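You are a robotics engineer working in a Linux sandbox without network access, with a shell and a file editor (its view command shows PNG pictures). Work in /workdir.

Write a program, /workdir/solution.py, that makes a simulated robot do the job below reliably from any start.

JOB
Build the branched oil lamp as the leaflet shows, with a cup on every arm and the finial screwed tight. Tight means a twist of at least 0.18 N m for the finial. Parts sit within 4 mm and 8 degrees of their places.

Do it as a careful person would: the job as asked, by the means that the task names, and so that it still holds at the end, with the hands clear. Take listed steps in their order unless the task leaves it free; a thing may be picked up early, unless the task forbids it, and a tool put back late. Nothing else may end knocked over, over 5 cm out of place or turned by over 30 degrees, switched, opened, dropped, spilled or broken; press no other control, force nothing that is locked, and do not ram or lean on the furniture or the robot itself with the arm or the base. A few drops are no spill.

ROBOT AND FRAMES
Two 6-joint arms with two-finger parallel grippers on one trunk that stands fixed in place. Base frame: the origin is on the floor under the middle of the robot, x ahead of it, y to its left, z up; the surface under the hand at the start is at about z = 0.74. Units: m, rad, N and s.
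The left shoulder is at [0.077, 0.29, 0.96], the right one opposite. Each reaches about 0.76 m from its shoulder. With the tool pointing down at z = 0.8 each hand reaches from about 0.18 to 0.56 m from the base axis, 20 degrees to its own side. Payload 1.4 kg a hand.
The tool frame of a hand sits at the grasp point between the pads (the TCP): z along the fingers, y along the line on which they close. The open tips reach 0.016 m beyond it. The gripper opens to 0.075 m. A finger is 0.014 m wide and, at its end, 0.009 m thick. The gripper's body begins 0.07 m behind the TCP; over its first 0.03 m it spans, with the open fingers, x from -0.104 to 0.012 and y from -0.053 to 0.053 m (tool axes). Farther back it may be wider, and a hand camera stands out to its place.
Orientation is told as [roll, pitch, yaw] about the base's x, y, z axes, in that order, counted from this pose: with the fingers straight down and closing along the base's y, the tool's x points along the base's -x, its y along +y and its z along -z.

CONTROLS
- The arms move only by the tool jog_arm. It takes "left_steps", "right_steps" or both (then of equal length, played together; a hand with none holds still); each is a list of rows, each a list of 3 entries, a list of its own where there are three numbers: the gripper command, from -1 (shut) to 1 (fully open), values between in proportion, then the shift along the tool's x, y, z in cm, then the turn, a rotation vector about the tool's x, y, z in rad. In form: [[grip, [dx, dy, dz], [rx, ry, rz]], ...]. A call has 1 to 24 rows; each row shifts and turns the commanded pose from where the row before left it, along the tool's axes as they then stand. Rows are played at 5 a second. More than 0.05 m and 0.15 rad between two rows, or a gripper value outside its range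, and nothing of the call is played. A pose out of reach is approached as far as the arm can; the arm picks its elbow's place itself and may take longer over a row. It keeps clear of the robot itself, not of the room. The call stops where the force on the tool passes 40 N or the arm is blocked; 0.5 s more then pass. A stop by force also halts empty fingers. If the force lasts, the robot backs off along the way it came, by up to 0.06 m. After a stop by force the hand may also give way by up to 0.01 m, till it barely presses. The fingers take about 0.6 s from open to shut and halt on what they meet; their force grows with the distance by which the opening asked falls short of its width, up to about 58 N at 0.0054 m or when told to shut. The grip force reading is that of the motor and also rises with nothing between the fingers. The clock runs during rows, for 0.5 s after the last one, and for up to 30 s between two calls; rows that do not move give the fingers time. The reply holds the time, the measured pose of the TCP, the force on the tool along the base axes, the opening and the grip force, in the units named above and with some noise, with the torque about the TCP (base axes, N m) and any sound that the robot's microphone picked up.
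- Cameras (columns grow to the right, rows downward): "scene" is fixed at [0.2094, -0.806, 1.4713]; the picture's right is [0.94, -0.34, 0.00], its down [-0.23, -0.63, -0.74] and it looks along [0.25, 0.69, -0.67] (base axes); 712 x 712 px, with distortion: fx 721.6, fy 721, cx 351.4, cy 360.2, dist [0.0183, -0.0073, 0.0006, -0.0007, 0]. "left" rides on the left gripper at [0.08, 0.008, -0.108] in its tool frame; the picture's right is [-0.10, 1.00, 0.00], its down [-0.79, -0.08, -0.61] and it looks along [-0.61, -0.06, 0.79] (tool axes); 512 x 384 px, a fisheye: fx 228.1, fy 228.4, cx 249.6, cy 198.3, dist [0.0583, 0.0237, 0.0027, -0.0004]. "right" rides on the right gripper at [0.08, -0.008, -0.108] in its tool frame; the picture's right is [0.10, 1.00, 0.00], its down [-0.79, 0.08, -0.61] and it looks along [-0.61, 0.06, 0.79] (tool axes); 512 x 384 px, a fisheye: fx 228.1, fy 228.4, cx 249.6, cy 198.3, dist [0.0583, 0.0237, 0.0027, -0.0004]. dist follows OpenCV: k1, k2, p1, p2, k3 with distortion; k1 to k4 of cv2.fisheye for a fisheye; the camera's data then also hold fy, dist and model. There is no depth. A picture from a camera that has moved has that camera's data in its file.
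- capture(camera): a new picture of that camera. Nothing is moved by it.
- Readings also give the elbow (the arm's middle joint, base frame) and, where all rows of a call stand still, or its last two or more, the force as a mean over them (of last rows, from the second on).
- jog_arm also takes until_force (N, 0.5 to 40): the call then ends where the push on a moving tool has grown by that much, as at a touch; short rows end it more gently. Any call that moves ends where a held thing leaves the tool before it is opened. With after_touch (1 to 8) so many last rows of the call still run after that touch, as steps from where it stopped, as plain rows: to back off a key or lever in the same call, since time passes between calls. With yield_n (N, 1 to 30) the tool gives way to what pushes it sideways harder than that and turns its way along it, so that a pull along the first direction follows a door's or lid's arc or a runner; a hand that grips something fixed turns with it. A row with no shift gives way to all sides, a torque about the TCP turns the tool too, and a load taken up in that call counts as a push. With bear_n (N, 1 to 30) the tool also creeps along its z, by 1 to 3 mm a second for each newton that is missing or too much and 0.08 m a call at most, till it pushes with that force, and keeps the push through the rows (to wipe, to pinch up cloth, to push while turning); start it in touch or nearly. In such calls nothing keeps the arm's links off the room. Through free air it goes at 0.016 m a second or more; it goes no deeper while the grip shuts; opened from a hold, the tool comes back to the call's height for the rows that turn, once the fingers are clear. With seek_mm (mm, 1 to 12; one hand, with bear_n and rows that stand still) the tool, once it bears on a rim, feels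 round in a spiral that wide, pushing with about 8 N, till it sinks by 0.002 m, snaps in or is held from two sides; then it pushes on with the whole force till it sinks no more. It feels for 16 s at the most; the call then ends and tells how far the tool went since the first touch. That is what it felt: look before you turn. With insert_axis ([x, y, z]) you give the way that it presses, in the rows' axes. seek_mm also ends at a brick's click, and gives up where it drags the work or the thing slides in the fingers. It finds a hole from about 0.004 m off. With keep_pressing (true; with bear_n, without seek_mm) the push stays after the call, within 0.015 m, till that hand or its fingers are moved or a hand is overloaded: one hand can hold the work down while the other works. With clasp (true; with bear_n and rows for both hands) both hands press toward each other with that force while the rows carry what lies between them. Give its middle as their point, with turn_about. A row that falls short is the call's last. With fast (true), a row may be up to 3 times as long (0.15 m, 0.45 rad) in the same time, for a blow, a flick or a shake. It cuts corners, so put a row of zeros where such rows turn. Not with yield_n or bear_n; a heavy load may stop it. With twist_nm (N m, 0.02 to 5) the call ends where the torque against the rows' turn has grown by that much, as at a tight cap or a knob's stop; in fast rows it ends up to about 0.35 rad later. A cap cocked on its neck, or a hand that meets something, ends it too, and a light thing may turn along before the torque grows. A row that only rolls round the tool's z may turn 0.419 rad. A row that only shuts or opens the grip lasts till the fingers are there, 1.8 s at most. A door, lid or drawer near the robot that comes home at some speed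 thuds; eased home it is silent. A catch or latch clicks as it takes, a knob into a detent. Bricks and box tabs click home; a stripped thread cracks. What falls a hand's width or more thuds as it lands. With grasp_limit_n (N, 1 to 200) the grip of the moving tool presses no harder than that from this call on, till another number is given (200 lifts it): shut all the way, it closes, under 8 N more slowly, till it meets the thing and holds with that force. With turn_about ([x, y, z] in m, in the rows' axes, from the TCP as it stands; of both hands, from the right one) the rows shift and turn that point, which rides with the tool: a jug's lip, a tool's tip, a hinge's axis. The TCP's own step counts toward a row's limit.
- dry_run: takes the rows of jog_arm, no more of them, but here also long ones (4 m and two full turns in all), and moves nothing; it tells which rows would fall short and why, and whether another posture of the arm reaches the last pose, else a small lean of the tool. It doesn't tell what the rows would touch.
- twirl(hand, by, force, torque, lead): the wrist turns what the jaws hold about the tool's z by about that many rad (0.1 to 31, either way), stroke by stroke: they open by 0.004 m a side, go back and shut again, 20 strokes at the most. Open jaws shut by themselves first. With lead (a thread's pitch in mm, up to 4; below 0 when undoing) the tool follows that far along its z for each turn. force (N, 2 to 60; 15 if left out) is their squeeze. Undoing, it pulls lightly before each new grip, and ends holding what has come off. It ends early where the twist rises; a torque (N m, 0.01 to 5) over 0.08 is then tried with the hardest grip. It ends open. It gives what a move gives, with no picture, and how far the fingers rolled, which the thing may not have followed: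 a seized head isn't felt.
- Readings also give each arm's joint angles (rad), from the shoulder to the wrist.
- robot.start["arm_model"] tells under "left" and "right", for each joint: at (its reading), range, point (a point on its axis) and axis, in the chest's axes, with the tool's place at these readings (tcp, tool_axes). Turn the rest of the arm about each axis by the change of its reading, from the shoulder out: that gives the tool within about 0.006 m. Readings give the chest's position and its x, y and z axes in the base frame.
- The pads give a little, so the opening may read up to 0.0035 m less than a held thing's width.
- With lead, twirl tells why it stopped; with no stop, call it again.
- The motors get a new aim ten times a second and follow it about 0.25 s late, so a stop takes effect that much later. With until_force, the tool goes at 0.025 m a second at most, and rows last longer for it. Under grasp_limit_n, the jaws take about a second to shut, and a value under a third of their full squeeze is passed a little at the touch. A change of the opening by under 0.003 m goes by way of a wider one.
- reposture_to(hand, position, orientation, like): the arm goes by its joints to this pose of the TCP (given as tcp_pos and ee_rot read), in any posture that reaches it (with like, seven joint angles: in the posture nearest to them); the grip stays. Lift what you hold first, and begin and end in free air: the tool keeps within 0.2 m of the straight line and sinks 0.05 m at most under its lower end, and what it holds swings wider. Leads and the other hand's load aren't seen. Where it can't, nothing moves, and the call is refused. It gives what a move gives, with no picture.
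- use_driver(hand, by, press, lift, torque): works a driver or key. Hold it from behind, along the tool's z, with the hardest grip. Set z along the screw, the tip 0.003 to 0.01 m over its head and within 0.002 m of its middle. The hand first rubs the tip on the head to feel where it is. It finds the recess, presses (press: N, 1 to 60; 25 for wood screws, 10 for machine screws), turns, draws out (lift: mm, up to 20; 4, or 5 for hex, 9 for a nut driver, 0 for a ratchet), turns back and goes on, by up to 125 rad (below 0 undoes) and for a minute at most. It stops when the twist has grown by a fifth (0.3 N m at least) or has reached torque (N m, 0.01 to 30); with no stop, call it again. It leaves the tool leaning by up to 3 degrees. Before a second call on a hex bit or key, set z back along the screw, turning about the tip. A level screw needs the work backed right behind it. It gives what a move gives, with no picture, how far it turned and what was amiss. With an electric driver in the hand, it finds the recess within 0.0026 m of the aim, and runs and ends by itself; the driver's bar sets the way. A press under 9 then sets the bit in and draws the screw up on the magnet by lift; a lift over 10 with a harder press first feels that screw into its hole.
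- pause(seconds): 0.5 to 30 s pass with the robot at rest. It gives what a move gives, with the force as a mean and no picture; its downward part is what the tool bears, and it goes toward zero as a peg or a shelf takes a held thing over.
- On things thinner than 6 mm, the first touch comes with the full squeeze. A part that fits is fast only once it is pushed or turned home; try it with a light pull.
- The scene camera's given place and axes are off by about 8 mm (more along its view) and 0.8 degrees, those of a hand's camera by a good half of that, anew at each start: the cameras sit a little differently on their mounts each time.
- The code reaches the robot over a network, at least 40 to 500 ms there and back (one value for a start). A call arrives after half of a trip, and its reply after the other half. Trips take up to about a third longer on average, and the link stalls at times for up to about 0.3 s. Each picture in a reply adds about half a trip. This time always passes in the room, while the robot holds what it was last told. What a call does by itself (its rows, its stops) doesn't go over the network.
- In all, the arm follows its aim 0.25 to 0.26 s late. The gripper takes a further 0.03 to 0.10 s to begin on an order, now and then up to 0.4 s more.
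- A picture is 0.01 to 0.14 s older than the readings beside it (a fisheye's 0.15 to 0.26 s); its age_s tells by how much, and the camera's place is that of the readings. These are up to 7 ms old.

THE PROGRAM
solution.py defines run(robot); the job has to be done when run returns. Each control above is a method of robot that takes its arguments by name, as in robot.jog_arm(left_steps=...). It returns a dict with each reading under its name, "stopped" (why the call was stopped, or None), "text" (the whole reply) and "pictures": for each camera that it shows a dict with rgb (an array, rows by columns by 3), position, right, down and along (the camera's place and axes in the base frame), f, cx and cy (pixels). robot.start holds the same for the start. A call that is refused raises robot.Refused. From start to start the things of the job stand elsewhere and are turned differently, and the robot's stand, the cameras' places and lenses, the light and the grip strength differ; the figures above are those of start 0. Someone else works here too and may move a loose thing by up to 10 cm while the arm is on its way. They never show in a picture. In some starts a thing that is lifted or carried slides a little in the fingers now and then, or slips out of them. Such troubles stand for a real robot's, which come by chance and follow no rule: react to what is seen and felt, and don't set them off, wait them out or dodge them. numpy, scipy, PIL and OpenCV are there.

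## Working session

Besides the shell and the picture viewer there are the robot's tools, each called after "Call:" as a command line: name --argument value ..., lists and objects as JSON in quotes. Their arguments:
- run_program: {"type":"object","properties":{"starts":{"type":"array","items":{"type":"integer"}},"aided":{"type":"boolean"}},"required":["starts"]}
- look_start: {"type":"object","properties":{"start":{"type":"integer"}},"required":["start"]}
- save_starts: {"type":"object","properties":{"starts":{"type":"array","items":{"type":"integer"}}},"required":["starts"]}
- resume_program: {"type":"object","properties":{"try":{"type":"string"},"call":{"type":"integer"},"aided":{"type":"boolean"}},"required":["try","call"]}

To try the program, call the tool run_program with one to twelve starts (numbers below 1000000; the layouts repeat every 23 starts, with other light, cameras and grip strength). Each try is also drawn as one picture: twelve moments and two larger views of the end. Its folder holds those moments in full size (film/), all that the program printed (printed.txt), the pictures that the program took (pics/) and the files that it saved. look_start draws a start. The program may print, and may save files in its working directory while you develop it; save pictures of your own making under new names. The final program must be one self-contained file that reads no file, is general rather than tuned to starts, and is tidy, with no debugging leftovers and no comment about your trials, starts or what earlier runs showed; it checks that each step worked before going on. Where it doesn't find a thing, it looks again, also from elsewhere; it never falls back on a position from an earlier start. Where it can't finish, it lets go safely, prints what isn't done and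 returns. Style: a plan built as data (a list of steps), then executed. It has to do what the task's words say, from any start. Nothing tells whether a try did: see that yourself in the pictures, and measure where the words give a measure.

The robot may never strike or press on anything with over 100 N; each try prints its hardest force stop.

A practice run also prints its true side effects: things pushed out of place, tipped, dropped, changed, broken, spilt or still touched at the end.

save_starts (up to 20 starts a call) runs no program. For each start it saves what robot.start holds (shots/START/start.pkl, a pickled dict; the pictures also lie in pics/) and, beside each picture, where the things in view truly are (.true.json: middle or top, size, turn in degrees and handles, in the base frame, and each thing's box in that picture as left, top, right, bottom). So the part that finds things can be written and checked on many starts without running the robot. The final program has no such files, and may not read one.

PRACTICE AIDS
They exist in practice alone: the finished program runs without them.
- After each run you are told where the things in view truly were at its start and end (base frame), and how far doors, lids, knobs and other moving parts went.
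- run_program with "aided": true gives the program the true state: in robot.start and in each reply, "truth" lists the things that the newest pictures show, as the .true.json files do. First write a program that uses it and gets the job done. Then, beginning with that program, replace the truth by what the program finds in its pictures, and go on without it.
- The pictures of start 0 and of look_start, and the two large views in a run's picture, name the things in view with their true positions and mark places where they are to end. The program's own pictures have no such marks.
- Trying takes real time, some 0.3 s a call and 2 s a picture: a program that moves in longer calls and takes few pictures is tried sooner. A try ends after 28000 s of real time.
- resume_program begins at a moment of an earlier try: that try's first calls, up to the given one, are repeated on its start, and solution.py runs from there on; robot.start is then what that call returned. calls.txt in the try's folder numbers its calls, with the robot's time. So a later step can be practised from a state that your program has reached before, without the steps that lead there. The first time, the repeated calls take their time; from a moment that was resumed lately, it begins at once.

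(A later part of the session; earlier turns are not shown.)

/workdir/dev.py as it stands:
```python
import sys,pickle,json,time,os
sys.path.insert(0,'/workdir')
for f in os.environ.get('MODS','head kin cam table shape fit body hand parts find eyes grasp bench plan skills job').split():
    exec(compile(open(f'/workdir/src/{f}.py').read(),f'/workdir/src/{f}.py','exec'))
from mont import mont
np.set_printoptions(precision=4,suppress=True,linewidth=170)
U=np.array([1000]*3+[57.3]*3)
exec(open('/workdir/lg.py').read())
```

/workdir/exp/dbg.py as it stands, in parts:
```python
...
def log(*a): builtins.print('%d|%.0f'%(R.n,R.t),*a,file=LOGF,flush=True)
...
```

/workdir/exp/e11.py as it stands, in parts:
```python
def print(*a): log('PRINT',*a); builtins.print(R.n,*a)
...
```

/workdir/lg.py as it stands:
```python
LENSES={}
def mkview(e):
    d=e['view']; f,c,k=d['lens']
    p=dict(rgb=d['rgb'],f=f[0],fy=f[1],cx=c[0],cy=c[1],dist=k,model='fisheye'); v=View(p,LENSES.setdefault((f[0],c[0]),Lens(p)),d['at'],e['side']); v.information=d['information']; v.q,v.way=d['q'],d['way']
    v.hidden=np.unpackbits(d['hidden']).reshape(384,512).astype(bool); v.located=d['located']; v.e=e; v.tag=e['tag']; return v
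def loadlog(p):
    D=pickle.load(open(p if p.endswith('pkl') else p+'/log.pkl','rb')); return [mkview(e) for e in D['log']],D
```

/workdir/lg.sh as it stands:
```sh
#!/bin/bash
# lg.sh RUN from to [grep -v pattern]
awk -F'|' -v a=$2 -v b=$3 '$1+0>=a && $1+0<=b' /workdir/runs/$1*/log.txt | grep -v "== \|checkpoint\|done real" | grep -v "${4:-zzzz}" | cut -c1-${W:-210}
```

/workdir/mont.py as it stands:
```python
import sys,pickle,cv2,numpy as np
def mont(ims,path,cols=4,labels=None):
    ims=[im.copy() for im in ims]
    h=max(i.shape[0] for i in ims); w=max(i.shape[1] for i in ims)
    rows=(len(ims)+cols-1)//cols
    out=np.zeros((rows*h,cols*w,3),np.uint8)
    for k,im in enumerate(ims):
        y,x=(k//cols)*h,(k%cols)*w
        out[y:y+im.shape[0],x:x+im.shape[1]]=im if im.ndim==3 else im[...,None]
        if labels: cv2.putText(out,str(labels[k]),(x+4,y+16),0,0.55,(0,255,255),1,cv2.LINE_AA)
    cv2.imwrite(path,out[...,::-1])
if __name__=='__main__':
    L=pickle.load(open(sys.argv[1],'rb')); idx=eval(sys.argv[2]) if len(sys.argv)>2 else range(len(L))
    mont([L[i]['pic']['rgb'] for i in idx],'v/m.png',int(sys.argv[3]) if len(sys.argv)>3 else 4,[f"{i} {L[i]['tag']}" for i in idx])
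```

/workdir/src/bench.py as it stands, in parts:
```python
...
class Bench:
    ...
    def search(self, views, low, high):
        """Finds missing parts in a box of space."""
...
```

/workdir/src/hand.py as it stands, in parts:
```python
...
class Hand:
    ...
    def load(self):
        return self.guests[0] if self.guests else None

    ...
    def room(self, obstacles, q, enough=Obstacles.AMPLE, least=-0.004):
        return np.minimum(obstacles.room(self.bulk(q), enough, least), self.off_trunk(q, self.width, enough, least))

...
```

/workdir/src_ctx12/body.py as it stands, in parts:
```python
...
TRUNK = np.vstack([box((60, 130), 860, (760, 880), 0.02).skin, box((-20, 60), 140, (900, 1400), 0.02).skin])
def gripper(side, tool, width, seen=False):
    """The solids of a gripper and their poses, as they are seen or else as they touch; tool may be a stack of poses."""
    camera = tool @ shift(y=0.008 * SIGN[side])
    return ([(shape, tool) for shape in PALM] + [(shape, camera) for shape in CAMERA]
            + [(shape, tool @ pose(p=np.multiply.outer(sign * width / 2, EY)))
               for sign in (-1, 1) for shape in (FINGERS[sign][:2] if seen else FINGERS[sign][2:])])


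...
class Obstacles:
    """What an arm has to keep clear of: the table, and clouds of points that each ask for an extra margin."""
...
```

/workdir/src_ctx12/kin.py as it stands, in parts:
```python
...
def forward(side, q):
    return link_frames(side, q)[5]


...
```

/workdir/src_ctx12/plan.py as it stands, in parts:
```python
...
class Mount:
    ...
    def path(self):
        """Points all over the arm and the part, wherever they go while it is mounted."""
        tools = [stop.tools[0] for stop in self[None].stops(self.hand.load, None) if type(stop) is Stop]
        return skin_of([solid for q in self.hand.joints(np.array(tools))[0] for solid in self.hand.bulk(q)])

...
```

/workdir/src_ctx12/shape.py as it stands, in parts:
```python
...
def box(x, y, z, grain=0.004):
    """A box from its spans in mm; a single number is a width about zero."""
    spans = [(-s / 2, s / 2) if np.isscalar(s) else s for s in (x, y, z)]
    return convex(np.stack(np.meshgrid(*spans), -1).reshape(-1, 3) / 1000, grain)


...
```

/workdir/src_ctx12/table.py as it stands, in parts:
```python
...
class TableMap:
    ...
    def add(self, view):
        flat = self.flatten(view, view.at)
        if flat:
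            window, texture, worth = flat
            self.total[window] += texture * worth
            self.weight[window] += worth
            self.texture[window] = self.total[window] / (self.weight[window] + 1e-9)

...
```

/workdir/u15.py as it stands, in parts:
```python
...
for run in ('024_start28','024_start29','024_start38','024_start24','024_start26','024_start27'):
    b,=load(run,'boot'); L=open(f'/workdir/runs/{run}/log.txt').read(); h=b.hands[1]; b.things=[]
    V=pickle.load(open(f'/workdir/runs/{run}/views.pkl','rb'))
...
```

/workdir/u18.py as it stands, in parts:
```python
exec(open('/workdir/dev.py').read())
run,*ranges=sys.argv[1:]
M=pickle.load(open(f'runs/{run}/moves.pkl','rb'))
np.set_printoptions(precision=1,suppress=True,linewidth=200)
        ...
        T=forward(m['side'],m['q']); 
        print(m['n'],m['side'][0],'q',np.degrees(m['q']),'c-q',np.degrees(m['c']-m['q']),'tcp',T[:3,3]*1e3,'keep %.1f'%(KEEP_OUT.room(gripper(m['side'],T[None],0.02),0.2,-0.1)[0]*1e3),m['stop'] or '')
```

View /workdir/v/m.png

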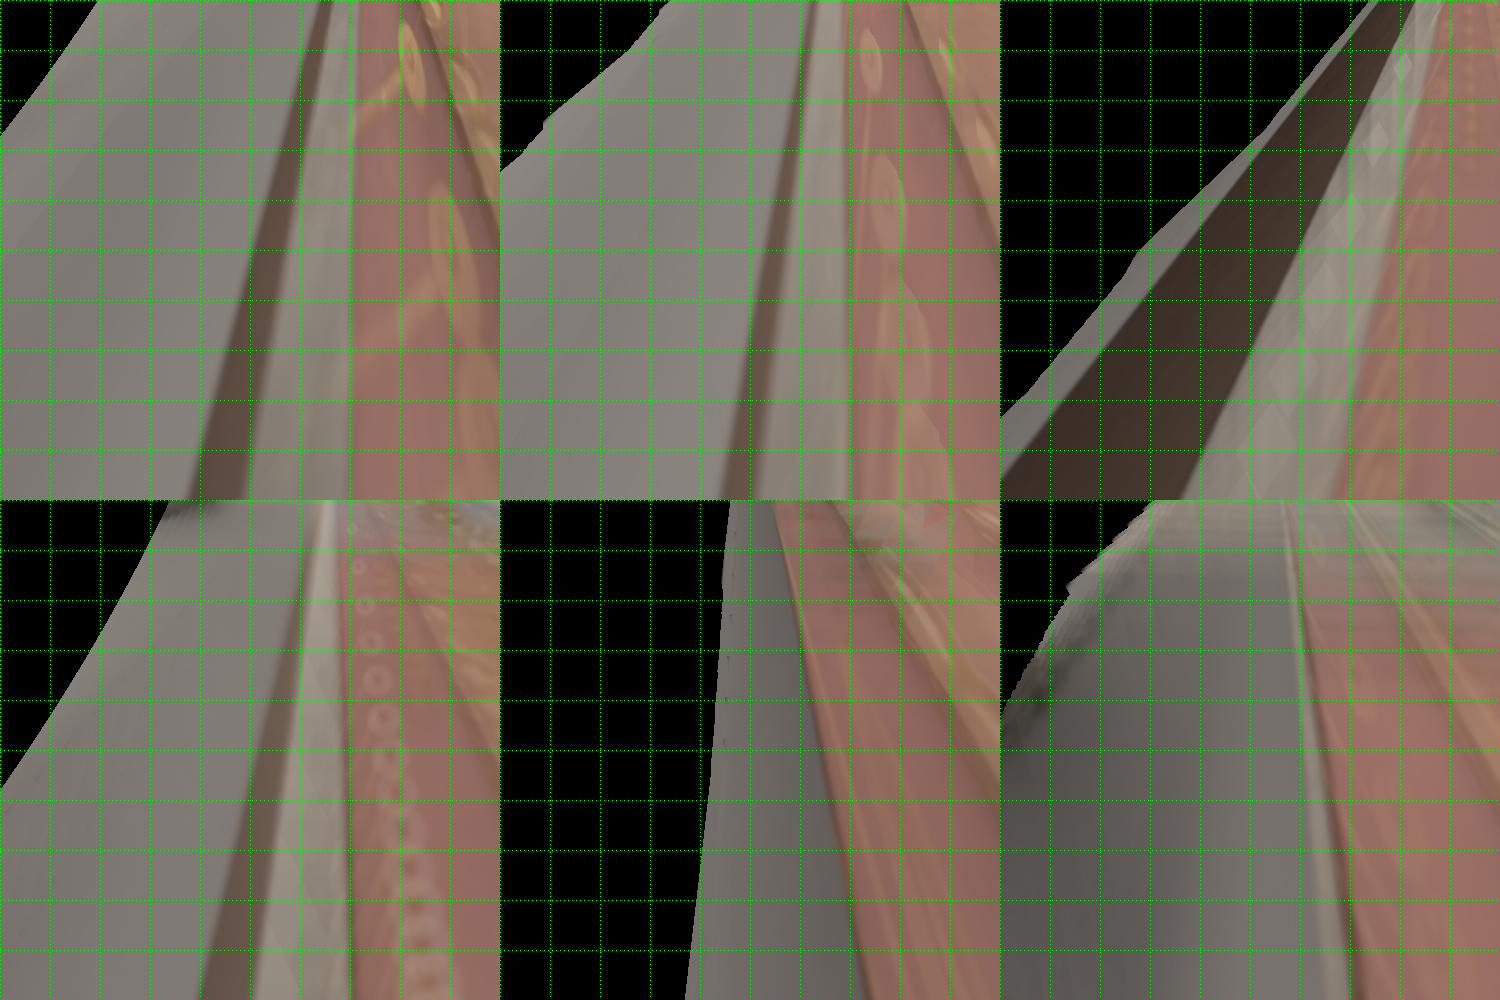

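```bash
cd /workdir; export OMP_NUM_THREADS=1; cat > u22.py <<'EOF'
exec(open('/workdir/dev.py').read())
import glob,re
np.set_printoptions(precision=1,suppress=True,linewidth=200)
beam=box((-100,168),860,(785,858),0.006); post=box((-20,60),140,(900,1400),0.02)
NEW=Obstacles((np.vstack([beam.skin[beam.skin[:,0]>0.0]]),0),table=False); OLD=Obstacles((TRUNK,0),table=False)
good=[]
for d in sorted(glob.glob('runs/02[3-6]_start*')):
    if not os.path.exists(d+'/moves.pkl'): continue
    M=pickle.load(open(d+'/moves.pkl','rb')); L=open(d+'/log.txt').read()
    bad={int(m.group(1)):m.group(2) for m in re.finditer(r"^(\d+)\|\d+ +SHORT(.*)$",L,re.M)}
    for m in M:
        T=forward(m['side'],m['q'])[None]
        if T[0,0,3]>0.42 and m['n'] not in bad: continue
        g=gripper(m['side'],T,0.04); r=[NEW.room(s,0.08,-0.1)[0]*1e3 for s in (g[:1],g[1:2],g[2:4],g[4:])]; o=OLD.room(g,0.08,-0.1)[0]*1e3
        if m['n'] in bad:
            print(d[5:],m['n'],m['side'][0],np.degrees(m['q']).round(),T[0,:3,3]*1e3,'new',np.array(r),'old %.0f'%o,re.sub(r'.*\(row \d+: ','',bad[m['n']])[:60])
        else: good.append((min(r),o,d[5:],m['n'],np.array(r),np.degrees(m['c']-m['q'])))
good.sort(key=lambda g:g[0]); seen=set()
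for g in good[:400]:
    k=(g[2],g[3]//10)
    if k not in seen and len(seen)<25: seen.add(k); print('ok %.0f old %.0f'%g[:2],*g[2:])
EOF
python3 u22.py
```

```text
024_start26 615 r [ 43. -24. 141.  44.  97.  15.] [ 209.3 -172.8  901.5] new [80.  80.  80.  30.5] old 53 the arm would meet the robot's body; short by 0.012 m and 0.
024_start26 616 r [ 43. -24. 142.  44.  97.  15.] [ 208.9 -173.4  901.1] new [80.  80.  80.  29.9] old 53 the arm would meet the robot's body; short by 0.012 m and 0.
024_start33 370 r [ 32.  22.  93.  60.  87. -18.] [ 358.3 -121.3  915.9] new [80. 80. 80. 80.] old 80 the arm would meet the other arm; short by 0.003 m and 0.017
026_start25 536 l [  3. -12. 141.  45.  94.  -7.] [233.2 307.1 866.7] new [64.2 80.  80.  49.6] old 62 the arm would meet the robot's body; short by 0.005 m and 0.
026_start25 538 l [  2. -12. 141.  46.  94.  -8.] [231.2 308.7 868.2] new [66.8 80.  80.  47.7] old 65 the arm would meet the robot's body; short by 0.006 m and 0.
026_start25 540 l [  3. -13. 141.  45.  94.  -7.] [232.7 308.9 868.4] new [65.8 80.  80.  49.1] old 63 the arm would meet the robot's body; short by 0.004 m and 0.
026_start25 542 l [-13. -19. 144.  46.  70. -19.] [233.4 295.9 881.1] new [59.8 80.  57.2 58.6] old 40 the arm would meet the robot's body; short by 0.006 m and 0.
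026_start25 544 l [-12. -19. 145.  44.  70. -20.] [230.7 294.4 874.2] new [56.1 80.  47.2 53. ] old 35 the arm would meet the robot's body; short by 0.009 m and 0.
026_start25 546 l [-13. -19. 145.  45.  70. -20.] [231.7 295.4 875.2] new [56.6 80.  47.5 55.1] old 35 the arm would meet the robot's body; short by 0.008 m and 0.
026_start25 548 l [  9. -12. 141.  45.  93.  -6.] [233.5 284.6 867.3] new [66.9 80.  80.  44.8] old 64 the arm would meet the robot's body; short by 0.005 m and 0.
026_start25 550 l [ 10. -12. 141.  45.  93.  -6.] [235.3 283.3 866. ] new [64.4 80.  80.  45.8] old 61 the arm would meet the robot's body; short by 0.005 m and 0.
026_start25 552 l [  8. -12. 141.  45.  91.  -7.] [233.3 285.3 866.4] new [66.9 80.  80.  44.7] old 62 the arm would meet the robot's body; short by 0.007 m and 0.
026_start30 1226 r [ 22. -24. 146.  37.  80. -13.] [ 235.1 -206.6  882.2] new [63.2 80.  49.3 37.6] old 37 the arm would meet the robot's body; short by 0.006 m and 0.
026_start30 1228 r [ 23. -25. 147.  37.  79. -14.] [ 232.2 -201.8  885. ] new [64.1 80.  49.1 36.1] old 38 the arm would meet the robot's body; short by 0.004 m and 0.
026_start30 1230 r [ 23. -25. 147.  37.  79. -14.] [ 231.9 -202.6  884.2] new [63.9 80.  48.5 36. ] old 37 the arm would meet the robot's body; short by 0.004 m and 0.
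026_start30 1236 r [  9. -25. 142.  43.  94.  16.] [ 254.4 -271.2  901.8] new [80. 80. 80. 80.] old 59 the arm would meet the robot's body; short by 0.026 m and 0.
026_start30 1238 r [  9. -25. 142.  43.  94.  16.] [ 253.7 -267.8  902. ] new [80. 80. 80. 80.] old 59 the arm would meet the robot's body; short by 0.028 m and 0.
026_start30 1240 r [ 10. -25. 142.  43.  95.  16.] [ 253.5 -266.9  901.5] new [80. 80. 80. 80.] old 59 the arm would meet the robot's body; short by 0.029 m and 0.
ok -10 old 22 023_start27 925 [-9.7 19.3 80.   4.5] [ 0.1 -1.2  1.7 -0.8  0.5  0.2]
ok -9 old 23 023_start27 918 [-8.8 19.4 80.   5.4] [ 0.1 -1.3  2.1 -1.   0.3  0.3]
ok -4 old 24 023_start28 626 [56.6 80.  -3.7 47.3] [ 0.3  0.4  0.6 -1.1 -0.5  0.1]
ok -4 old 23 023_start28 190 [33.4 54.7 -3.5 53.6] [ 0.2 -0.5  0.3  0.4  0.1  0.1]
ok -3 old 23 023_start28 187 [33.4 54.9 -3.5 53.5] [ 0.3 -0.5  0.3  0.6  0.3  0.1]
ok -3 old 26 023_start29 246 [46.9 68.8 -3.2 80. ] [ 0.  -0.  -0.1  0.1 -0.   0. ]
ok -3 old 24 023_start27 360 [44.8 52.5 -2.6 80. ] [-0.2 -0.5  0.3 -0.5 -0.2  0. ]
ok -2 old 24 023_start26 199 [42.3 54.9 -2.4 80. ] [-0.2  0.   0.  -0.  -0.1 -0. ]
ok -1 old 25 023_start25 169 [39.8 61.8 -1.1 47.8] [0. 0. 0. 0. 0. 0.]
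ok -1 old 25 023_start25 170 [39.8 61.8 -1.1 47.8] [0. 0. 0. 0. 0. 0.]
ok -1 old 25 023_start25 157 [39.5 61.5 -1.  47.3] [0. 0. 0. 0. 0. 0.]
ok -1 old 25 023_start25 149 [39.4 61.4 -0.9 47.4] [0. 0. 0. 0. 0. 0.]
ok -0 old 25 023_start24 134 [30.4 -0.1 80.  55.3] [-0.1  0.3 -0.4  0.   0.1 -0.2]
ok 0 old 31 023_start28 698 [ 0.1 19.1 28.6  9.8] [ 0.5  0.8  0.1 -1.1 -0.3  0.6]
ok 0 old 29 025_start25 467 [ 4.6 23.8  0.1 12.2] [ 0.2  0.1 -0.3  0.2  0.1  0.1]
ok 1 old 29 026_start41 166 [25.3 43.7  0.7 44.4] [-0.1  1.2  0.5 -1.6 -0.1  0.1]
ok 1 old 30 025_start25 470 [ 4.7 23.8  1.1 14.7] [-0.  -0.1 -0.4  0.5 -0.   0. ]
ok 2 old 29 026_start32 1159 [ 1.5 23.8 80.  14.1] [-0.1  0.2 -0.2 -0.   0.1  0. ]
ok 2 old 29 026_start32 1161 [ 1.5 24.2 80.  14.5] [-0.1  0.2 -0.3  0.1 -0.1  0.1]
ok 3 old 29 026_start40 903 [58.5 67.2  2.6 80. ] [ 0.3 -1.   0.8  0.6  0.2  0.5]
ok 3 old 28 026_start31 909 [55.3 77.8  2.6 80. ] [-0.2  0.3 -0.6  0.1 -0.2 -0.3]
ok 3 old 28 026_start31 180 [28.9 46.9  3.1 47.1] [-0.3 -1.5  0.3  1.  -0.3  0.3]
ok 4 old 30 026_start39 507 [59.9 80.   4.3 80. ] [ 0.1 -0.   0.3 -0.4  0.1  0.2]
ok 5 old 38 026_start40 894 [63.4 79.4  5.4 80. ] [ 0.2 -0.7  1.1 -0.4 -0.   0. ]
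ok 6 old 32 023_start38 542 [ 5.8 27.8 43.2 12. ] [-0.9  0.2 -0.1  1.3  0.  -1.5]
```

```bash
cd /workdir; export OMP_NUM_THREADS=1; python3 - <<'EOF'
s=open('u22.py').read()
s=s.replace("NEW=Obstacles((np.vstack([beam.skin[beam.skin[:,0]>0.0]]),0),table=False)","NEW=Obstacles((np.array([(0.077,y,z) for y in (-0.29,0.29) for z in np.arange(0.86,float(sys.argv[1]),0.005)]),0),table=False)").replace("0.08,-0.1","0.2,-0.1").replace("len(seen)<25","len(seen)<10")
open('u23.py','w').write(s)
EOF
python3 u23.py 1.0 | cut -c1-150
```

```text
024_start26 615 r [ 43. -24. 141.  44.  97.  15.] [ 209.3 -172.8  901.5] new [112.3 134.3  26.3 112.7] old 53 the arm would meet the robot's body; sho
024_start26 616 r [ 43. -24. 142.  44.  97.  15.] [ 208.9 -173.4  901.1] new [111.7 133.7  25.7 112.1] old 53 the arm would meet the robot's body; sho
024_start33 370 r [ 32.  22.  93.  60.  87. -18.] [ 358.3 -121.3  915.9] new [200. 200. 200. 200.] old 119 the arm would meet the other arm; short by 
026_start25 536 l [  3. -12. 141.  45.  94.  -7.] [233.2 307.1 866.7] new [124.4 146.4  38.4 124.9] old 58 the arm would meet the robot's body; short 
026_start25 538 l [  2. -12. 141.  46.  94.  -8.] [231.2 308.7 868.2] new [123.  145.   37.  123.5] old 61 the arm would meet the robot's body; short 
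026_start25 540 l [  3. -13. 141.  45.  94.  -7.] [232.7 308.9 868.4] new [123.  145.   37.  123.5] old 59 the arm would meet the robot's body; short 
026_start25 542 l [-13. -19. 144.  46.  70. -19.] [233.4 295.9 881.1] new [103.5 125.5  37.  104.2] old 40 the arm would meet the robot's body; short 
026_start25 544 l [-12. -19. 145.  44.  70. -20.] [230.7 294.4 874.2] new [ 98.1 120.1  36.4  98.5] old 35 the arm would meet the robot's body; short 
026_start25 546 l [-13. -19. 145.  45.  70. -20.] [231.7 295.4 875.2] new [ 99.9 121.9  36.7 100.3] old 35 the arm would meet the robot's body; short 
026_start25 548 l [  9. -12. 141.  45.  93.  -6.] [233.5 284.6 867.3] new [125.9 147.9  39.9 126.4] old 61 the arm would meet the robot's body; short 
026_start25 550 l [ 10. -12. 141.  45.  93.  -6.] [235.3 283.3 866. ] new [126.7 148.7  40.7 127.1] old 58 the arm would meet the robot's body; short 
026_start25 552 l [  8. -12. 141.  45.  91.  -7.] [233.3 285.3 866.4] new [124.6 146.6  38.6 125. ] old 60 the arm would meet the robot's body; short 
026_start30 1226 r [ 22. -24. 146.  37.  80. -13.] [ 235.1 -206.6  882.2] new [103.4 125.4  30.9 104.1] old 37 the arm would meet the robot's body; sh
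026_start30 1228 r [ 23. -25. 147.  37.  79. -14.] [ 232.2 -201.8  885. ] new [101.2 123.2  31.4 103. ] old 38 the arm would meet the robot's body; sh
026_start30 1230 r [ 23. -25. 147.  37.  79. -14.] [ 231.9 -202.6  884.2] new [100.7 122.7  31.7 102.4] old 37 the arm would meet the robot's body; sh
026_start30 1236 r [  9. -25. 142.  43.  94.  16.] [ 254.4 -271.2  901.8] new [113.6 135.6  27.6 113.9] old 54 the arm would meet the robot's body; sh
026_start30 1238 r [  9. -25. 142.  43.  94.  16.] [ 253.7 -267.8  902. ] new [113.6 135.6  27.6 114. ] old 54 the arm would meet the robot's body; sh
026_start30 1240 r [ 10. -25. 142.  43.  95.  16.] [ 253.5 -266.9  901.5] new [113.5 135.5  27.5 113.8] old 54 the arm would meet the robot's body; sh
ok 34 old 34 023_start24 1317 [ 89.9 111.9  33.6 106.6] [0. 0. 0. 0. 0. 0.]
ok 49 old 37 023_start24 1230 [126.4 148.4  48.7 125.5] [-0.8  0.2  0.4 -0.9  0.  -0.8]
ok 49 old 26 023_start24 1309 [106.7 113.6  49.4 120.9] [ 0.1 -0.2  0.4 -0.1  0.6 -0.5]
ok 51 old 61 023_start27 1253 [137.3 159.3  51.5 136.6] [ 16.4  23.9 -19.6  18.9  20.3  41.9]
ok 53 old 32 026_start40 150 [ 77.5  53.1 115.3  97.6] [ 0.  -0.1 -0.3  0.8 -0.  -0.2]
ok 53 old 47 025_start25 153 [116.8 132.2  53.2 128.5] [-0.2  0.1  0.   0.3  0.  -0.2]
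ok 54 old 32 026_start40 148 [ 77.6  54.  115.4  98.5] [-0.3 -0.6  0.   0.5 -0.5 -0.2]
ok 55 old 39 026_start41 613 [54.5 64.2 92.2 75.5] [ 0.7  0.7  0.4 -1.3  0.8  0.9]
ok 56 old 72 026_start41 1267 [111.7 133.7  55.7 122.9] [ 0.2  0.7 -0.4  0.4  1.   0.9]
ok 56 old 59 023_start28 1140 [111.7 133.7  56.3 114.5] [-0.2 -0.9  0.9 -0.8 -0.5 -0. ]
```

```bash
cd /workdir; W=190 ./lg.sh 026_start30 215 232 "plan_"; echo ...; W=190 ./lg.sh 026_start30 768 781 "plan_"; echo ...;  W=190 ./lg.sh 026_start30 1205 1333 "plan_\|SHORT\|glide\|settle" | head -70
```

```text
215|484    glide [0.7 0.6 1.8] F [ 2.  2. -2.] w 65.7
217|484   fit cross hub [ 0.1 -0.  -0.1  0.   0.  -0.1] l=0.44 s=0.70/161,0.89/99 loc [0, 0]
217|484   sits [ 0.03 -0.08 -0.57 -0.21 -0.25 -0.26]
217|484    true off [('foot', array([ -0.3,  -1. , -96.9])), ('cross hub', array([-1.4, -1.2, -0.5]))]
217|484  > pick left long arm[316. 107. 748.] grasp pinch [  0.   0. -11.] z [ 0.   -1.   -0.03] d 12.6
222|502   fit long arm [ 0.1 -0.   0.1  0.  -1.1  0.1] l=0.73 s=0.65/235 loc [1]
224|511    settle [ 0.  -2.5 -0. ] [-0.6 -0.5 -0.7]
225|511   fit long arm [ 0.1  0.   0.1  0.1 -0.7  0.1] l=0.81 s=0.74/233 loc [1]
227|519    settle [-0.3 -1.4  0.9] [-0.5 -0.3 -0.2]
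228|521   width 6.0 of 7.0
229|523    glide [ 1.4 -1.2  0.6] F [ 1. -1. -2.] w 5.9
230|523   fit long arm [-0.3 -0.1 -0.8 -1.1  1.1 -0.2] l=0.28 s=0.30/176 loc [1]
230|523 PRINT mount long arm 1 of 4: the long arm does not sit in the fingers as it should
230|523  > put_down left
231|526    STOP jog_arm stopped in row 5 (left hand): the held thing left the tool; the comman
231|526 PRINT find the parts: the long arm slipped out of the fingers
...
768|1688   fit straight hub [ 0.3 -0.4 -0.   0.  -0.2 -0.1] l=0.56 s=0.91/125,0.68/141 loc [0, 0]
768|1688   sits [-0.05  0.26 -0.25 -1.24  0.3  -0.63]
768|1688    true off [('foot', array([  0.6,  -1.7, -97. ])), ('straight hub', array([-1. , -1.4, -0.4]))]
768|1688  > pick left short arm[602.  74. 748.] grasp pinch [49.  1. 24.] z [-0.12 -0.77 -0.63] d 12.6
772|1703   fit short arm [-0.1 -0.  -0.1  0.6  1.3 -0.3] l=0.79 s=0.71/183 loc [1]
773|1708    settle [ 1.9 -0.1  0.5]
774|1708   fit short arm [ 0.3  0.1 -0.1  0.2  0.1  0.1] l=0.78 s=0.74/166 loc [1]
778|1724    settle [0.5 0.7 0.8] [ 0.7 -0.2  1.4] [-1.   0.4 -2.7] [1.4 0.2 1.8]
779|1727   width 4.4 of 18.8
781|1730    glide [-1.8 -0.2 -2.1] F [ 7. -5. -0.] w 34.7
781|1730 PRINT mount short arm 1 of 2: the fingers did not close on the short arm as they should
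781|1730  > pick left short arm[602.  74. 748.] grasp pinch [49.  1. 25.] z [-0.04 -0.52 -0.85] d 12.3
...
1205|2849   fit finial [-0.5 -1.   0.2 -0.   0.1 -0.3] l=0.61 s=0.73/99,0.84/72 loc [0, 0]
1205|2849   sits [-0.1   0.31 -0.2  -0.12  0.27 -0.47]
1205|2849    true off [('foot', array([  0.1,  -1.8, -97.1])), ('finial', None)]
1212|2865   fit cup [ 0.4  0.7 -0.3  1.1 -0.2  0.1] l=0.83 s=0.81/96,0.87/85,0.81/76 loc [1, 1, 1]
1212|2865   sits [-0.38 -0.75 -1.95 -0.68 -2.5   0.68]
1212|2865   fit cup [ 1.   1.  -0.4  0.6 -0.9 -2.4] l=0.71 s=0.61/88,0.77/108,0.74/117 loc [1, 1, 1]
1212|2865   sits [ 1.25 -1.54  2.79  1.71  1.26  1.01]
1212|2865   fit cup [ 0.1  0.  -0.2 -0.   0.2 -0. ] l=0.51 s=0.00/0,0.80/24,0.00/0 loc [1, 1, 1]
1212|2865   sits [-0.87  0.64 -0.81 -9.41 -1.11  5.86]
1218|2878   fit cup [ 0.9 -0.4 -0.1  0.   0.1  1.3] l=0.82 s=0.81/94,0.87/86,0.61/106 loc [1, 1, 1]
1218|2878   sits [-1.84  1.29 -0.22 -1.44 -1.58  2.8 ]
1218|2878   fit cup [0. 0. 0. 0. 0. 0.] l=0.00 s=0.00/0,0.00/0,0.00/0 loc [1, 1, 1]
1225|2894   fit cup [-0.1 -0.2  0.2 -0.1  0.  -0.3] l=0.48 s=0.67/85,0.55/82,0.61/91 loc [1, 1, 0]
1225|2894   sits [-2.05  2.97 -1.08 -2.49  1.92 -0.02]
1225|2894 PRINT inspect the lamp: the cup does not sit on the long arm
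1236|2914    SOUND ['heard: thud']
1247|2933  search 5 found [] missing {'cup': 1}
1247|2933  search 5 found [] missing {'cup': 1}
1257|2956  search 5 found [] missing {'cup': 1}
1257|2956  search 5 found [] missing {'cup': 1}
1267|2976  search 5 found [('cup', [453.0, -278.0, 754.0], 0.77)] missing {}
1267|2976    true off [('foot', array([  0.1,  -1.6, -97.1]))]
1267|2976  > pick right cup[ 453. -278.  754.] grasp pinch [-1. -1. -0.] z [-0.63 -0.44  0.63] d 4.4
1271|2986   fit cup [ 0.6  0.6 -0.3 -0.6  0.6 -1.9] l=0.82 s=0.84/94 loc [1]
1274|2994   fit cup [ 0.2  0.2 -0.1 -0.2  0.3  0.2] l=0.74 s=0.75/94 loc [1]
1277|3004   width 18.3 of 19.0
1279|3006   fit cup [-0.3 -0.3  0.2  0.3 -0.3  0. ] l=0.81 s=0.83/45 loc [1]
1279|3006  > hand_over right grasp pinch [ 0.  0. 24.] z [-0.2   0.35 -0.91] d 2.5
1282|3016   fit cup [ 0.  -0.1  0.3  0.1  0.1  0.1] l=0.86 s=0.91/44 loc [1]
1286|3026   fit cup [-0.1 -0.2  0.3  0.3  0.1 -0.1] l=0.86 s=0.87/28,0.89/44 loc [1, 1]
1288|3031   fit cup [-0.1 -0.1  0.1  0.4  0.1 -0.1] l=0.81 s=0.65/35,0.89/44 loc [1, 1]
1291|3041   width 39.5 of 40.6
1295|3044   fit cup [ 0.2  0.   0.1 -0.1 -0.1  0.3] l=0.57 s=0.34/61,0.74/45 loc [1, 1]
1296|3049  > seat left cup pivot -0.00 drop 0.000 tilt 23
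1299|3061   fit cup [ 0.2 -0.4 -0.3 -0.   0.5  0. ] l=0.85 s=0.83/68 loc [1]
1302|3065   fit cup [-0.9  1.1  1.3 -0.  -0.  -0. ] l=0.51 s=0.81/68,0.62/34 | long arm [1.3 0.2 0.2 1.4 1.1 2. ] l=0.60 s=0.75/194,0.66/96 | cross hub [ 0.1  1.7  0.5  0.8  0.7 -0. ] l=0.21
1302|3065   off [ 0.22  0.8  22.13 -1.23 -0.5  -1.79]
1310|3086   fit cup [0.7 1.1 0.2 1.  0.2 0.1] l=0.36 s=0.66/36,0.41/35,0.85/60 | long arm [-0.1  0.6  0.2 -0.3  0.3 -0. ] l=0.70 s=0.75/174,0.42/46,0.70/190 | cross hub [-0.   0.5 -0.  -0.1 
1310|3086   off [-1.69  0.06  5.43 -0.94 -0.22  0.1 ]
1315|3104   tap [0. 0.] [ 0.58  0.1  -4.97]
1318|3108   fit cup [ 0.4 -0.3  0.  -0.6 -0.2 -0. ] l=0.63 s=0.69/50,0.63/58 | long arm [ 0.  -0.  -0.2  1.2  1.6 -0.1] l=0.80 s=0.76/151,0.80/160 loc [0, 0]
1318|3108   plugged [-0.4   0.7   0.12  1.36  2.55  0.28]
1318|3108   end [-0.4   0.7   0.12  1.36  2.55  0.28]
1323|3114   fit cup [-0.1  0.  -0.4 -0.1 -0.   0.5] l=0.81 s=0.79/82,0.84/90 loc [0, 0]
1323|3114   sits [-0.03  0.04 -0.72  0.18 -0.55  0.63]
1323|3114    true off [('foot', array([ -0.2,   0.7, -97.1])), ('cup', array([ 24.9, -27. , -83.1])), ('cup', array([1.2, 0.7, 3.6])), ('cup', array([ 0.8,  0.8, -0.6])), ('cup', array([-0.1
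1332|3139   fit cup [ 0.6  0.2  0.1 -0.  -0.7  0.2] l=0.83 s=0.86/114,0.92/49,0.97/12 loc [1, 1, 1]
1332|3139   sits [-1.09 -0.74  0.76  0.52 -2.26  0.23]
1332|3139   fit cup [-0.4  0.1 -0.6 -0.6  0.3  0.1] l=0.81 s=0.00/0,0.72/90,0.87/90 loc [1, 1, 1]
1332|3139   sits [ 0.8  -1.05 -1.21  0.9   1.53  2.13]
1332|3139   fit cup [ 0.2 -0.4 -0.2 -0.2  0.5 -0.1] l=0.54 s=0.84/62,0.62/12,0.64/42 loc [1, 1, 1]
1332|3139   sits [-1.83  1.75 -1.37 -2.52 -2.43  2.94]
1332|3139   fit cup [-0.2 -0.1  0.1 -0.   0.3  0. ] l=0.52 s=0.88/85,0.67/73,0.75/32 loc [1, 1, 1]
1332|3139   sits [ 0.11  0.25 -1.64 -0.63  0.16  0.91]
1332|3139   fit cup [ 1.7  1.1 -0.3 -0.1 -1.5  1.5] l=0.76 s=0.82/96,0.79/43,0.77/98 loc [1, 1, 1]
1332|3139   sits [-0.45  2.74 -0.25 -4.68 -2.46 -0.25]
1332|3139   fit cup [-1.6 -0.9  0.3 -0.3  0.7 -1.2] l=0.57 s=0.57/112,0.66/116,0.61/107 loc [1, 1, 1]
1332|3139   sits [-1.09  1.9   0.02 -0.47  1.96  0.57]
1333|3144    true off [('foot', array([  0.2,   0.4, -97. ]))]
1333|3144 PRINT undone [] 0
1333|3144 end real 3490 wait 3225 cpu 177
```

```bash
cd /workdir; cat > picks.py <<'EOF'
import glob,re,sys,collections,numpy as np
rows=[]
for d in sorted(sum([glob.glob(f'runs/{r}_start*') for r in sys.argv[1:]],[])):
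    L=open(d+'/log.txt').read().split('\n')
    for i,l in enumerate(L):
        m=re.search(r'> pick (\w+) (.*?)\[(.*?)\] grasp pinch \[(.*?)\] z \[(.*?)\] d (\S+)',l)
        if not m: continue
        kind=m.group(2); p=np.array(m.group(4).split(),float); z=np.array(m.group(5).split(),float); dep=float(m.group(6))
        out='ok'; w=None; n=0; fit=None
        for l2 in L[i+1:]:
            if '  > ' in l2:
                n+=1
                if n==2 or 'pick' in l2: break
            if ' width ' in l2 and w is None: w=re.search(r'width (\S+) of (\S+)',l2).groups()
            if 'PRINT' in l2: out=l2.split(': ')[-1][-34:]+(' [later]' if n else ''); break
        if 'arm' in kind:
            W=float(w[1]) if w else 0
            t={18.8:'disc',11.2:'block',6.9:'tube',7.0:'peg',30.8:'blockZ',57.6:'ends'}.get(W,'?')
        else: t=w[1] if w else '?'
        rows.append((kind.split()[-1],t,out,dep,d[5:],l.split('|')[0],z,w,m.group(3)))
C=collections.defaultdict(list)
for r in rows: C[r[:2]].append(r)
for k,v in sorted(C.items()):
    ok=[r for r in v if r[2]=='ok']; print(k,len(ok),'/',len(v),'depth ok',np.percentile([r[3] for r in ok],[10,50,90]).round(1) if ok else '')
    for r in v:
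        if r[2]!='ok': print('     ',r[4],r[5],r[2],'d',r[3],r[6],r[7],r[8])
EOF
python3 picks.py 023 026
```

```text
('arm', '?') 0 / 3 depth ok 
      026_start25 525 the long arm is not where it was d 7.8 [-0.36  0.28 -0.89] None 206. 226. 744.
      026_start26 277 the right hand was held up d 13.3 [ 0.72 -0.69 -0.  ] None 658. -13. 748.
      026_start32 475 the long arm is not where it was d 6.2 [ 0.64 -0.75 -0.19] None 646.  84. 750.
('arm', 'block') 3 / 5 depth ok [3.5 4.1 9.9]
      026_start26 550 the right hand was held up [later] d 7.6 [-0.62  0.   -0.79] ('11.3', '11.2') 389. 151. 792.
      026_start26 573 the right hand was held up [later] d 11.6 [-0.74  0.   -0.67] ('11.3', '11.2') 388. 150. 805.
('arm', 'disc') 57 / 64 depth ok [ 9.2 11.2 12.7]
      026_start25 514 ose on the long arm as they should d 11.1 [-0.28  0.24 -0.93] ('0.0', '18.8') 208. 228. 744.
      026_start30 768 se on the short arm as they should d 12.6 [-0.12 -0.77 -0.63] ('4.4', '18.8') 602.  74. 748.
      026_start32 354 ose on the long arm as they should d 11.5 [ 0.06 -0.8  -0.6 ] ('0.0', '18.8')  630. -191.  748.
      026_start32 364 ose on the long arm as they should d 12.1 [ 0.09 -0.68 -0.73] ('0.1', '18.8')  628. -192.  748.
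      026_start32 373 ose on the long arm as they should d 11.3 [-0.04 -0.54 -0.84] ('4.8', '18.8')  635. -187.  748.
      026_start41 430 ose on the long arm as they should d 10.2 [-0.01 -0.77 -0.63] ('0.2', '18.8') 644. 473. 748.
      026_start41 443 ong arm slipped out of the fingers d 11.4 [ 0.07 -0.78 -0.63] ('17.8', '18.8') 643. 473. 748.
('arm', 'ends') 38 / 41 depth ok [11.3 12.  12.4]
      026_start40 1138 short arm does not get to its seat [later] d 12.4 [ 0.   -0.99 -0.12] ('55.6', '57.6') 401.  99. 747.
      026_start40 1389 short arm does not get to its seat [later] d 11.5 [ 0.   -0.99 -0.16] ('55.7', '57.6') 405. 100. 747.
      026_start40 1634 short arm does not get to its seat [later] d 12.0 [ 0.   -0.96 -0.28] ('56.0', '57.6') 404.  99. 747.
('arm', 'peg') 24 / 26 depth ok [12.4 13.  13.4]
      026_start30 217 ot sit in the fingers as it should d 12.6 [ 0.   -1.   -0.03] ('6.0', '7.0') 316. 107. 748.
      026_start40 889 se on the short arm as they should d 13.2 [ 0.   -0.79  0.62] ('10.9', '7.0') 397.  99. 747.
('arm', 'tube') 9 / 13 depth ok [ 4.4 11.8 12.7]
      026_start32 271 ong arm slipped out of the fingers d 9.8 [-0.59 -0.8   0.04] ('7.4', '6.9') 273.  75. 749.
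      026_start32 491 ong arm slipped out of the fingers d 12.2 [0.51 0.86 0.06] ('5.6', '6.9') 645.  92. 747.
      026_start32 708 ong arm slipped out of the fingers d 12.1 [-0.63 -0.77 -0.07] ('6.4', '6.9') 550. 308. 747.
      026_start32 1151 ort arm slipped out of the fingers [later] d 13.2 [ 0.26 -0.97 -0.03] ('5.6', '6.9') 290. 193. 748.
('baluster', '24.8') 6 / 6 depth ok [2.4 3.2 4. ]
('baluster', '35.8') 9 / 9 depth ok [6.4 7.6 9.3]
('bowl', '53.0') 5 / 5 depth ok [1.3 1.8 7.9]
('cup', '19.0') 1 / 1 depth ok [4.4 4.4 4.4]
('cup', '40.6') 42 / 43 depth ok [0.7 1.9 4.5]
      026_start32 74 the cup slipped out of the fingers d 1.6 [-0.04  0.23 -0.97] ('39.5', '40.6') 441.  -1. 754.
('dish', '24.0') 9 / 9 depth ok [ 8.4  9.1 10.8]
('finial', '26.8') 1 / 6 depth ok [10.5 10.5 10.5]
      026_start30 1036 e cup does not sit on the long arm [later] d 12.9 [ 0.13 -0.07 -0.99] ('25.8', '26.8')  423. -401.  762.
      026_start31 1167 1347|3635 PRINT undone [] 0 [later] d 13.0 [-0.1  -0.14 -0.99] ('26.3', '26.8')  278. -279.  762.
      026_start32 1399 1582|4191 PRINT undone [] 0 [later] d 12.5 [-0.14  0.07 -0.99] ('25.9', '26.8')  557. -265.  762.
      026_start39 1070 1241|2916 PRINT undone [] 0 [later] d 12.6 [ 0.17 -0.05 -0.98] ('26.4', '26.8')  373. -681.  762.
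      026_start41 1092 1271|3060 PRINT undone [] 0 [later] d 12.1 [-0.15 -0.07 -0.99] ('26.5', '26.8')  358. -396.  762.
('hub', '22.2') 2 / 2 depth ok [ 8.4  9.8 11.1]
('hub', '58.2') 13 / 15 depth ok [ 9.1 10.  11.5]
      026_start32 959 ght hub slipped out of the fingers d 8.7 [ 0.   -0.15 -0.99] ('57.4', '58.2')  348. -366.  749.
      026_start32 980 ght hub slipped out of the fingers d 8.8 [ 0.    0.16 -0.99] ('57.2', '58.2')  349. -360.  749.
```

```bash
cd /workdir; cat > fits.py <<'EOF'
import glob,re,sys,collections,numpy as np
C=collections.defaultdict(list)
for d in sorted(sum([glob.glob(f'runs/{r}_start*') for r in sys.argv[1:]],[])):
    L=open(d+'/log.txt').read().split('\n'); ctx=None; n=0
    for i,l in enumerate(L):
        m=re.search(r'  > (\w+)',l)
        if m: ctx=m.group(1); n=0; held=ctx!='pick'
        if ' width ' in l: held=True
        m=re.search(r' fit (.*?) \[.*?\] l=(\S+) s=(\S+) loc',l)
        if m and ctx and '|' not in l.split('fit')[1]:
            n+=1; S=[tuple(map(float,x.split('/'))) for x in m.group(3).split(',')]; cnt=sum(c for _,c in S); s=sum(a*c for a,c in S)/(cnt+1e-9)
            tag=ctx+('_held' if held and not (ctx=='put_down' and n>1) else '_table')
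            if ctx in('pick','put_down','hand_over') or n==1: C[tag,m.group(1).split()[-1]].append((s+float(m.group(2))/2,s,float(m.group(2)),int(cnt),d[5:],l.split('|')[0]))
for k,v in sorted(C.items()):
    v.sort(); print(k,len(v),np.percentile([x[0] for x in v],[5,25,50]).round(2),'n',np.percentile([x[3] for x in v],[5,50]).round(),' ; '.join('%.2f(%.2f,%.2f,%d) %s:%s'%(x[:4]+(x[4][2]+x[4][-2:],x[5])) for x in v[:7] if x[0]<0.8))
EOF
python3 fits.py 023 026; grep -n "def borne_out" -A6 src/*.py
```

```text
('finial_held', 'finial') 6 [0.73 0.93 1.08] n [62. 64.] 0.68(0.55,0.27,68) 338:1050
('hand_over_held', 'arm') 160 [0.84 1.01 1.07] n [ 58. 194.] 0.00(0.00,0.00,0) 632:320 ; 0.63(0.43,0.39,23) 632:542 ; 0.68(0.51,0.35,181) 631:575 ; 0.73(0.47,0.53,50) 631:932 ; 0.74(0.57,0.35,67) 632:755 ; 0.78(0.52,0.51,122) 632:753 ; 0.79(0.60,0.38,24) 626:538
('hand_over_held', 'cup') 4 [0.85 1.09 1.25] n [48. 76.] 0.79(0.51,0.57,106) 630:1295
('pick_held', 'arm') 138 [0.91 1.09 1.19] n [ 77. 154.] 0.44(0.30,0.28,176) 630:230 ; 0.67(0.46,0.42,121) 632:392 ; 0.72(0.53,0.38,26) 641:263
('pick_held', 'baluster') 15 [1.03 1.2  1.3 ] n [ 80. 101.] 
('pick_held', 'bowl') 5 [1.11 1.19 1.21] n [154. 227.] 
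('pick_held', 'cup') 43 [0.97 1.09 1.16] n [46. 65.] 
('pick_held', 'dish') 9 [0.81 1.17 1.28] n [250. 269.] 0.79(0.48,0.62,263) 632:127
('pick_held', 'finial') 6 [1.19 1.21 1.23] n [52. 55.] 
('pick_held', 'hub') 15 [1.08 1.15 1.23] n [ 72. 129.] 
('pick_table', 'arm') 300 [0.91 1.08 1.15] n [145. 186.] 0.56(0.37,0.38,134) 626:579 ; 0.58(0.35,0.46,176) 626:553 ; 0.59(0.38,0.42,159) 626:576 ; 0.59(0.37,0.45,145) 626:555 ; 0.66(0.40,0.53,194) 641:257 ; 0.75(0.46,0.59,187) 641:255
('pick_table', 'baluster') 30 [1.   1.15 1.26] n [131. 141.] 0.76(0.49,0.55,105) 640:203
('pick_table', 'bowl') 10 [0.84 0.93 1.03] n [198. 278.] 
('pick_table', 'cup') 88 [0.98 1.07 1.14] n [ 83. 104.] 
('pick_table', 'dish') 18 [0.87 1.2  1.31] n [346. 354.] 0.47(0.29,0.36,324) 632:123
('pick_table', 'finial') 12 [1.09 1.22 1.26] n [96. 98.] 
('pick_table', 'hub') 34 [1.03 1.09 1.23] n [143. 152.] 
('put_down_held', 'arm') 98 [0.99 1.18 1.23] n [ 56. 128.] 0.56(0.42,0.28,174) 626:481
('put_down_held', 'baluster') 1 [1.37 1.37 1.37] n [101. 101.] 
('put_down_held', 'cup') 8 [1.1  1.11 1.16] n [59. 64.] 
('put_down_held', 'dish') 1 [0.68 0.68 0.68] n [265. 265.] 0.68(0.40,0.57,265) 632:130
('put_down_held', 'finial') 1 [1.2 1.2 1.2] n [57. 57.] 
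('put_down_held', 'hub') 1 [1.35 1.35 1.35] n [73. 73.] 
('put_down_table', 'arm') 95 [1.04 1.09 1.14] n [156. 185.] 0.67(0.45,0.45,156) 626:573 ; 0.69(0.47,0.45,132) 626:550
('put_down_table', 'baluster') 1 [1.33 1.33 1.33] n [139. 139.] 
('put_down_table', 'cup') 8 [0.94 1.14 1.23] n [ 86. 102.] 
('put_down_table', 'dish') 1 [0.9 0.9 0.9] n [393. 393.] 
('put_down_table', 'finial') 1 [1.2 1.2 1.2] n [99. 99.] 
('put_down_table', 'hub') 1 [1.29 1.29 1.29] n [137. 137.] 
('seat_held', 'arm') 43 [0.   0.68 0.99] n [ 0. 23.] 0.00(0.00,0.00,0) 625:445 ; 0.00(0.00,0.00,0) 630:271 ; 0.00(0.00,0.00,0) 632:436 ; 0.00(0.00,0.00,2) 632:546 ; 0.14(0.12,0.05,1) 632:324 ; 0.24(0.18,0.12,2) 639:367 ; 0.51(0.70,-0.38,20) 640:437
('seat_held', 'baluster') 14 [0.9  1.02 1.14] n [59. 97.] 
('seat_held', 'bowl') 5 [0.9  0.92 1.03] n [ 97. 226.] 
('seat_held', 'cup') 35 [0.73 1.01 1.12] n [59. 65.] 0.64(0.52,0.24,60) 632:830 ; 0.72(0.62,0.20,63) 641:610 ; 0.74(0.66,0.16,61) 639:602
('seat_held', 'dish') 8 [0.83 1.07 1.18] n [247. 269.] 0.78(0.52,0.53,242) 632:150
('seat_held', 'finial') 5 [1.17 1.17 1.19] n [52. 55.] 
('seat_held', 'hub') 14 [0.88 1.   1.17] n [ 93. 142.] 
('slide_held', 'foot') 10 [0.53 0.65 0.69] n [224. 264.] 0.47(0.38,0.18,263) 625:146 ; 0.60(0.46,0.28,262) 625:202 ; 0.64(0.47,0.35,208) 631:116 ; 0.67(0.54,0.27,262) 630:59 ; 0.69(0.55,0.28,265) 640:130 ; 0.70(0.50,0.40,244) 625:178 ; 0.71(0.57,0.28,264) 639:118
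src/fit.py:142:def borne_out(sightings):
src/fit.py-143-    """The share of a fitted thing's edges that the pictures show; a half where too little of it can be seen."""
src/fit.py-144-    return (sum(s.support * s.count for s in sightings) + 6) / (sum(s.count for s in sightings) + 12)
```

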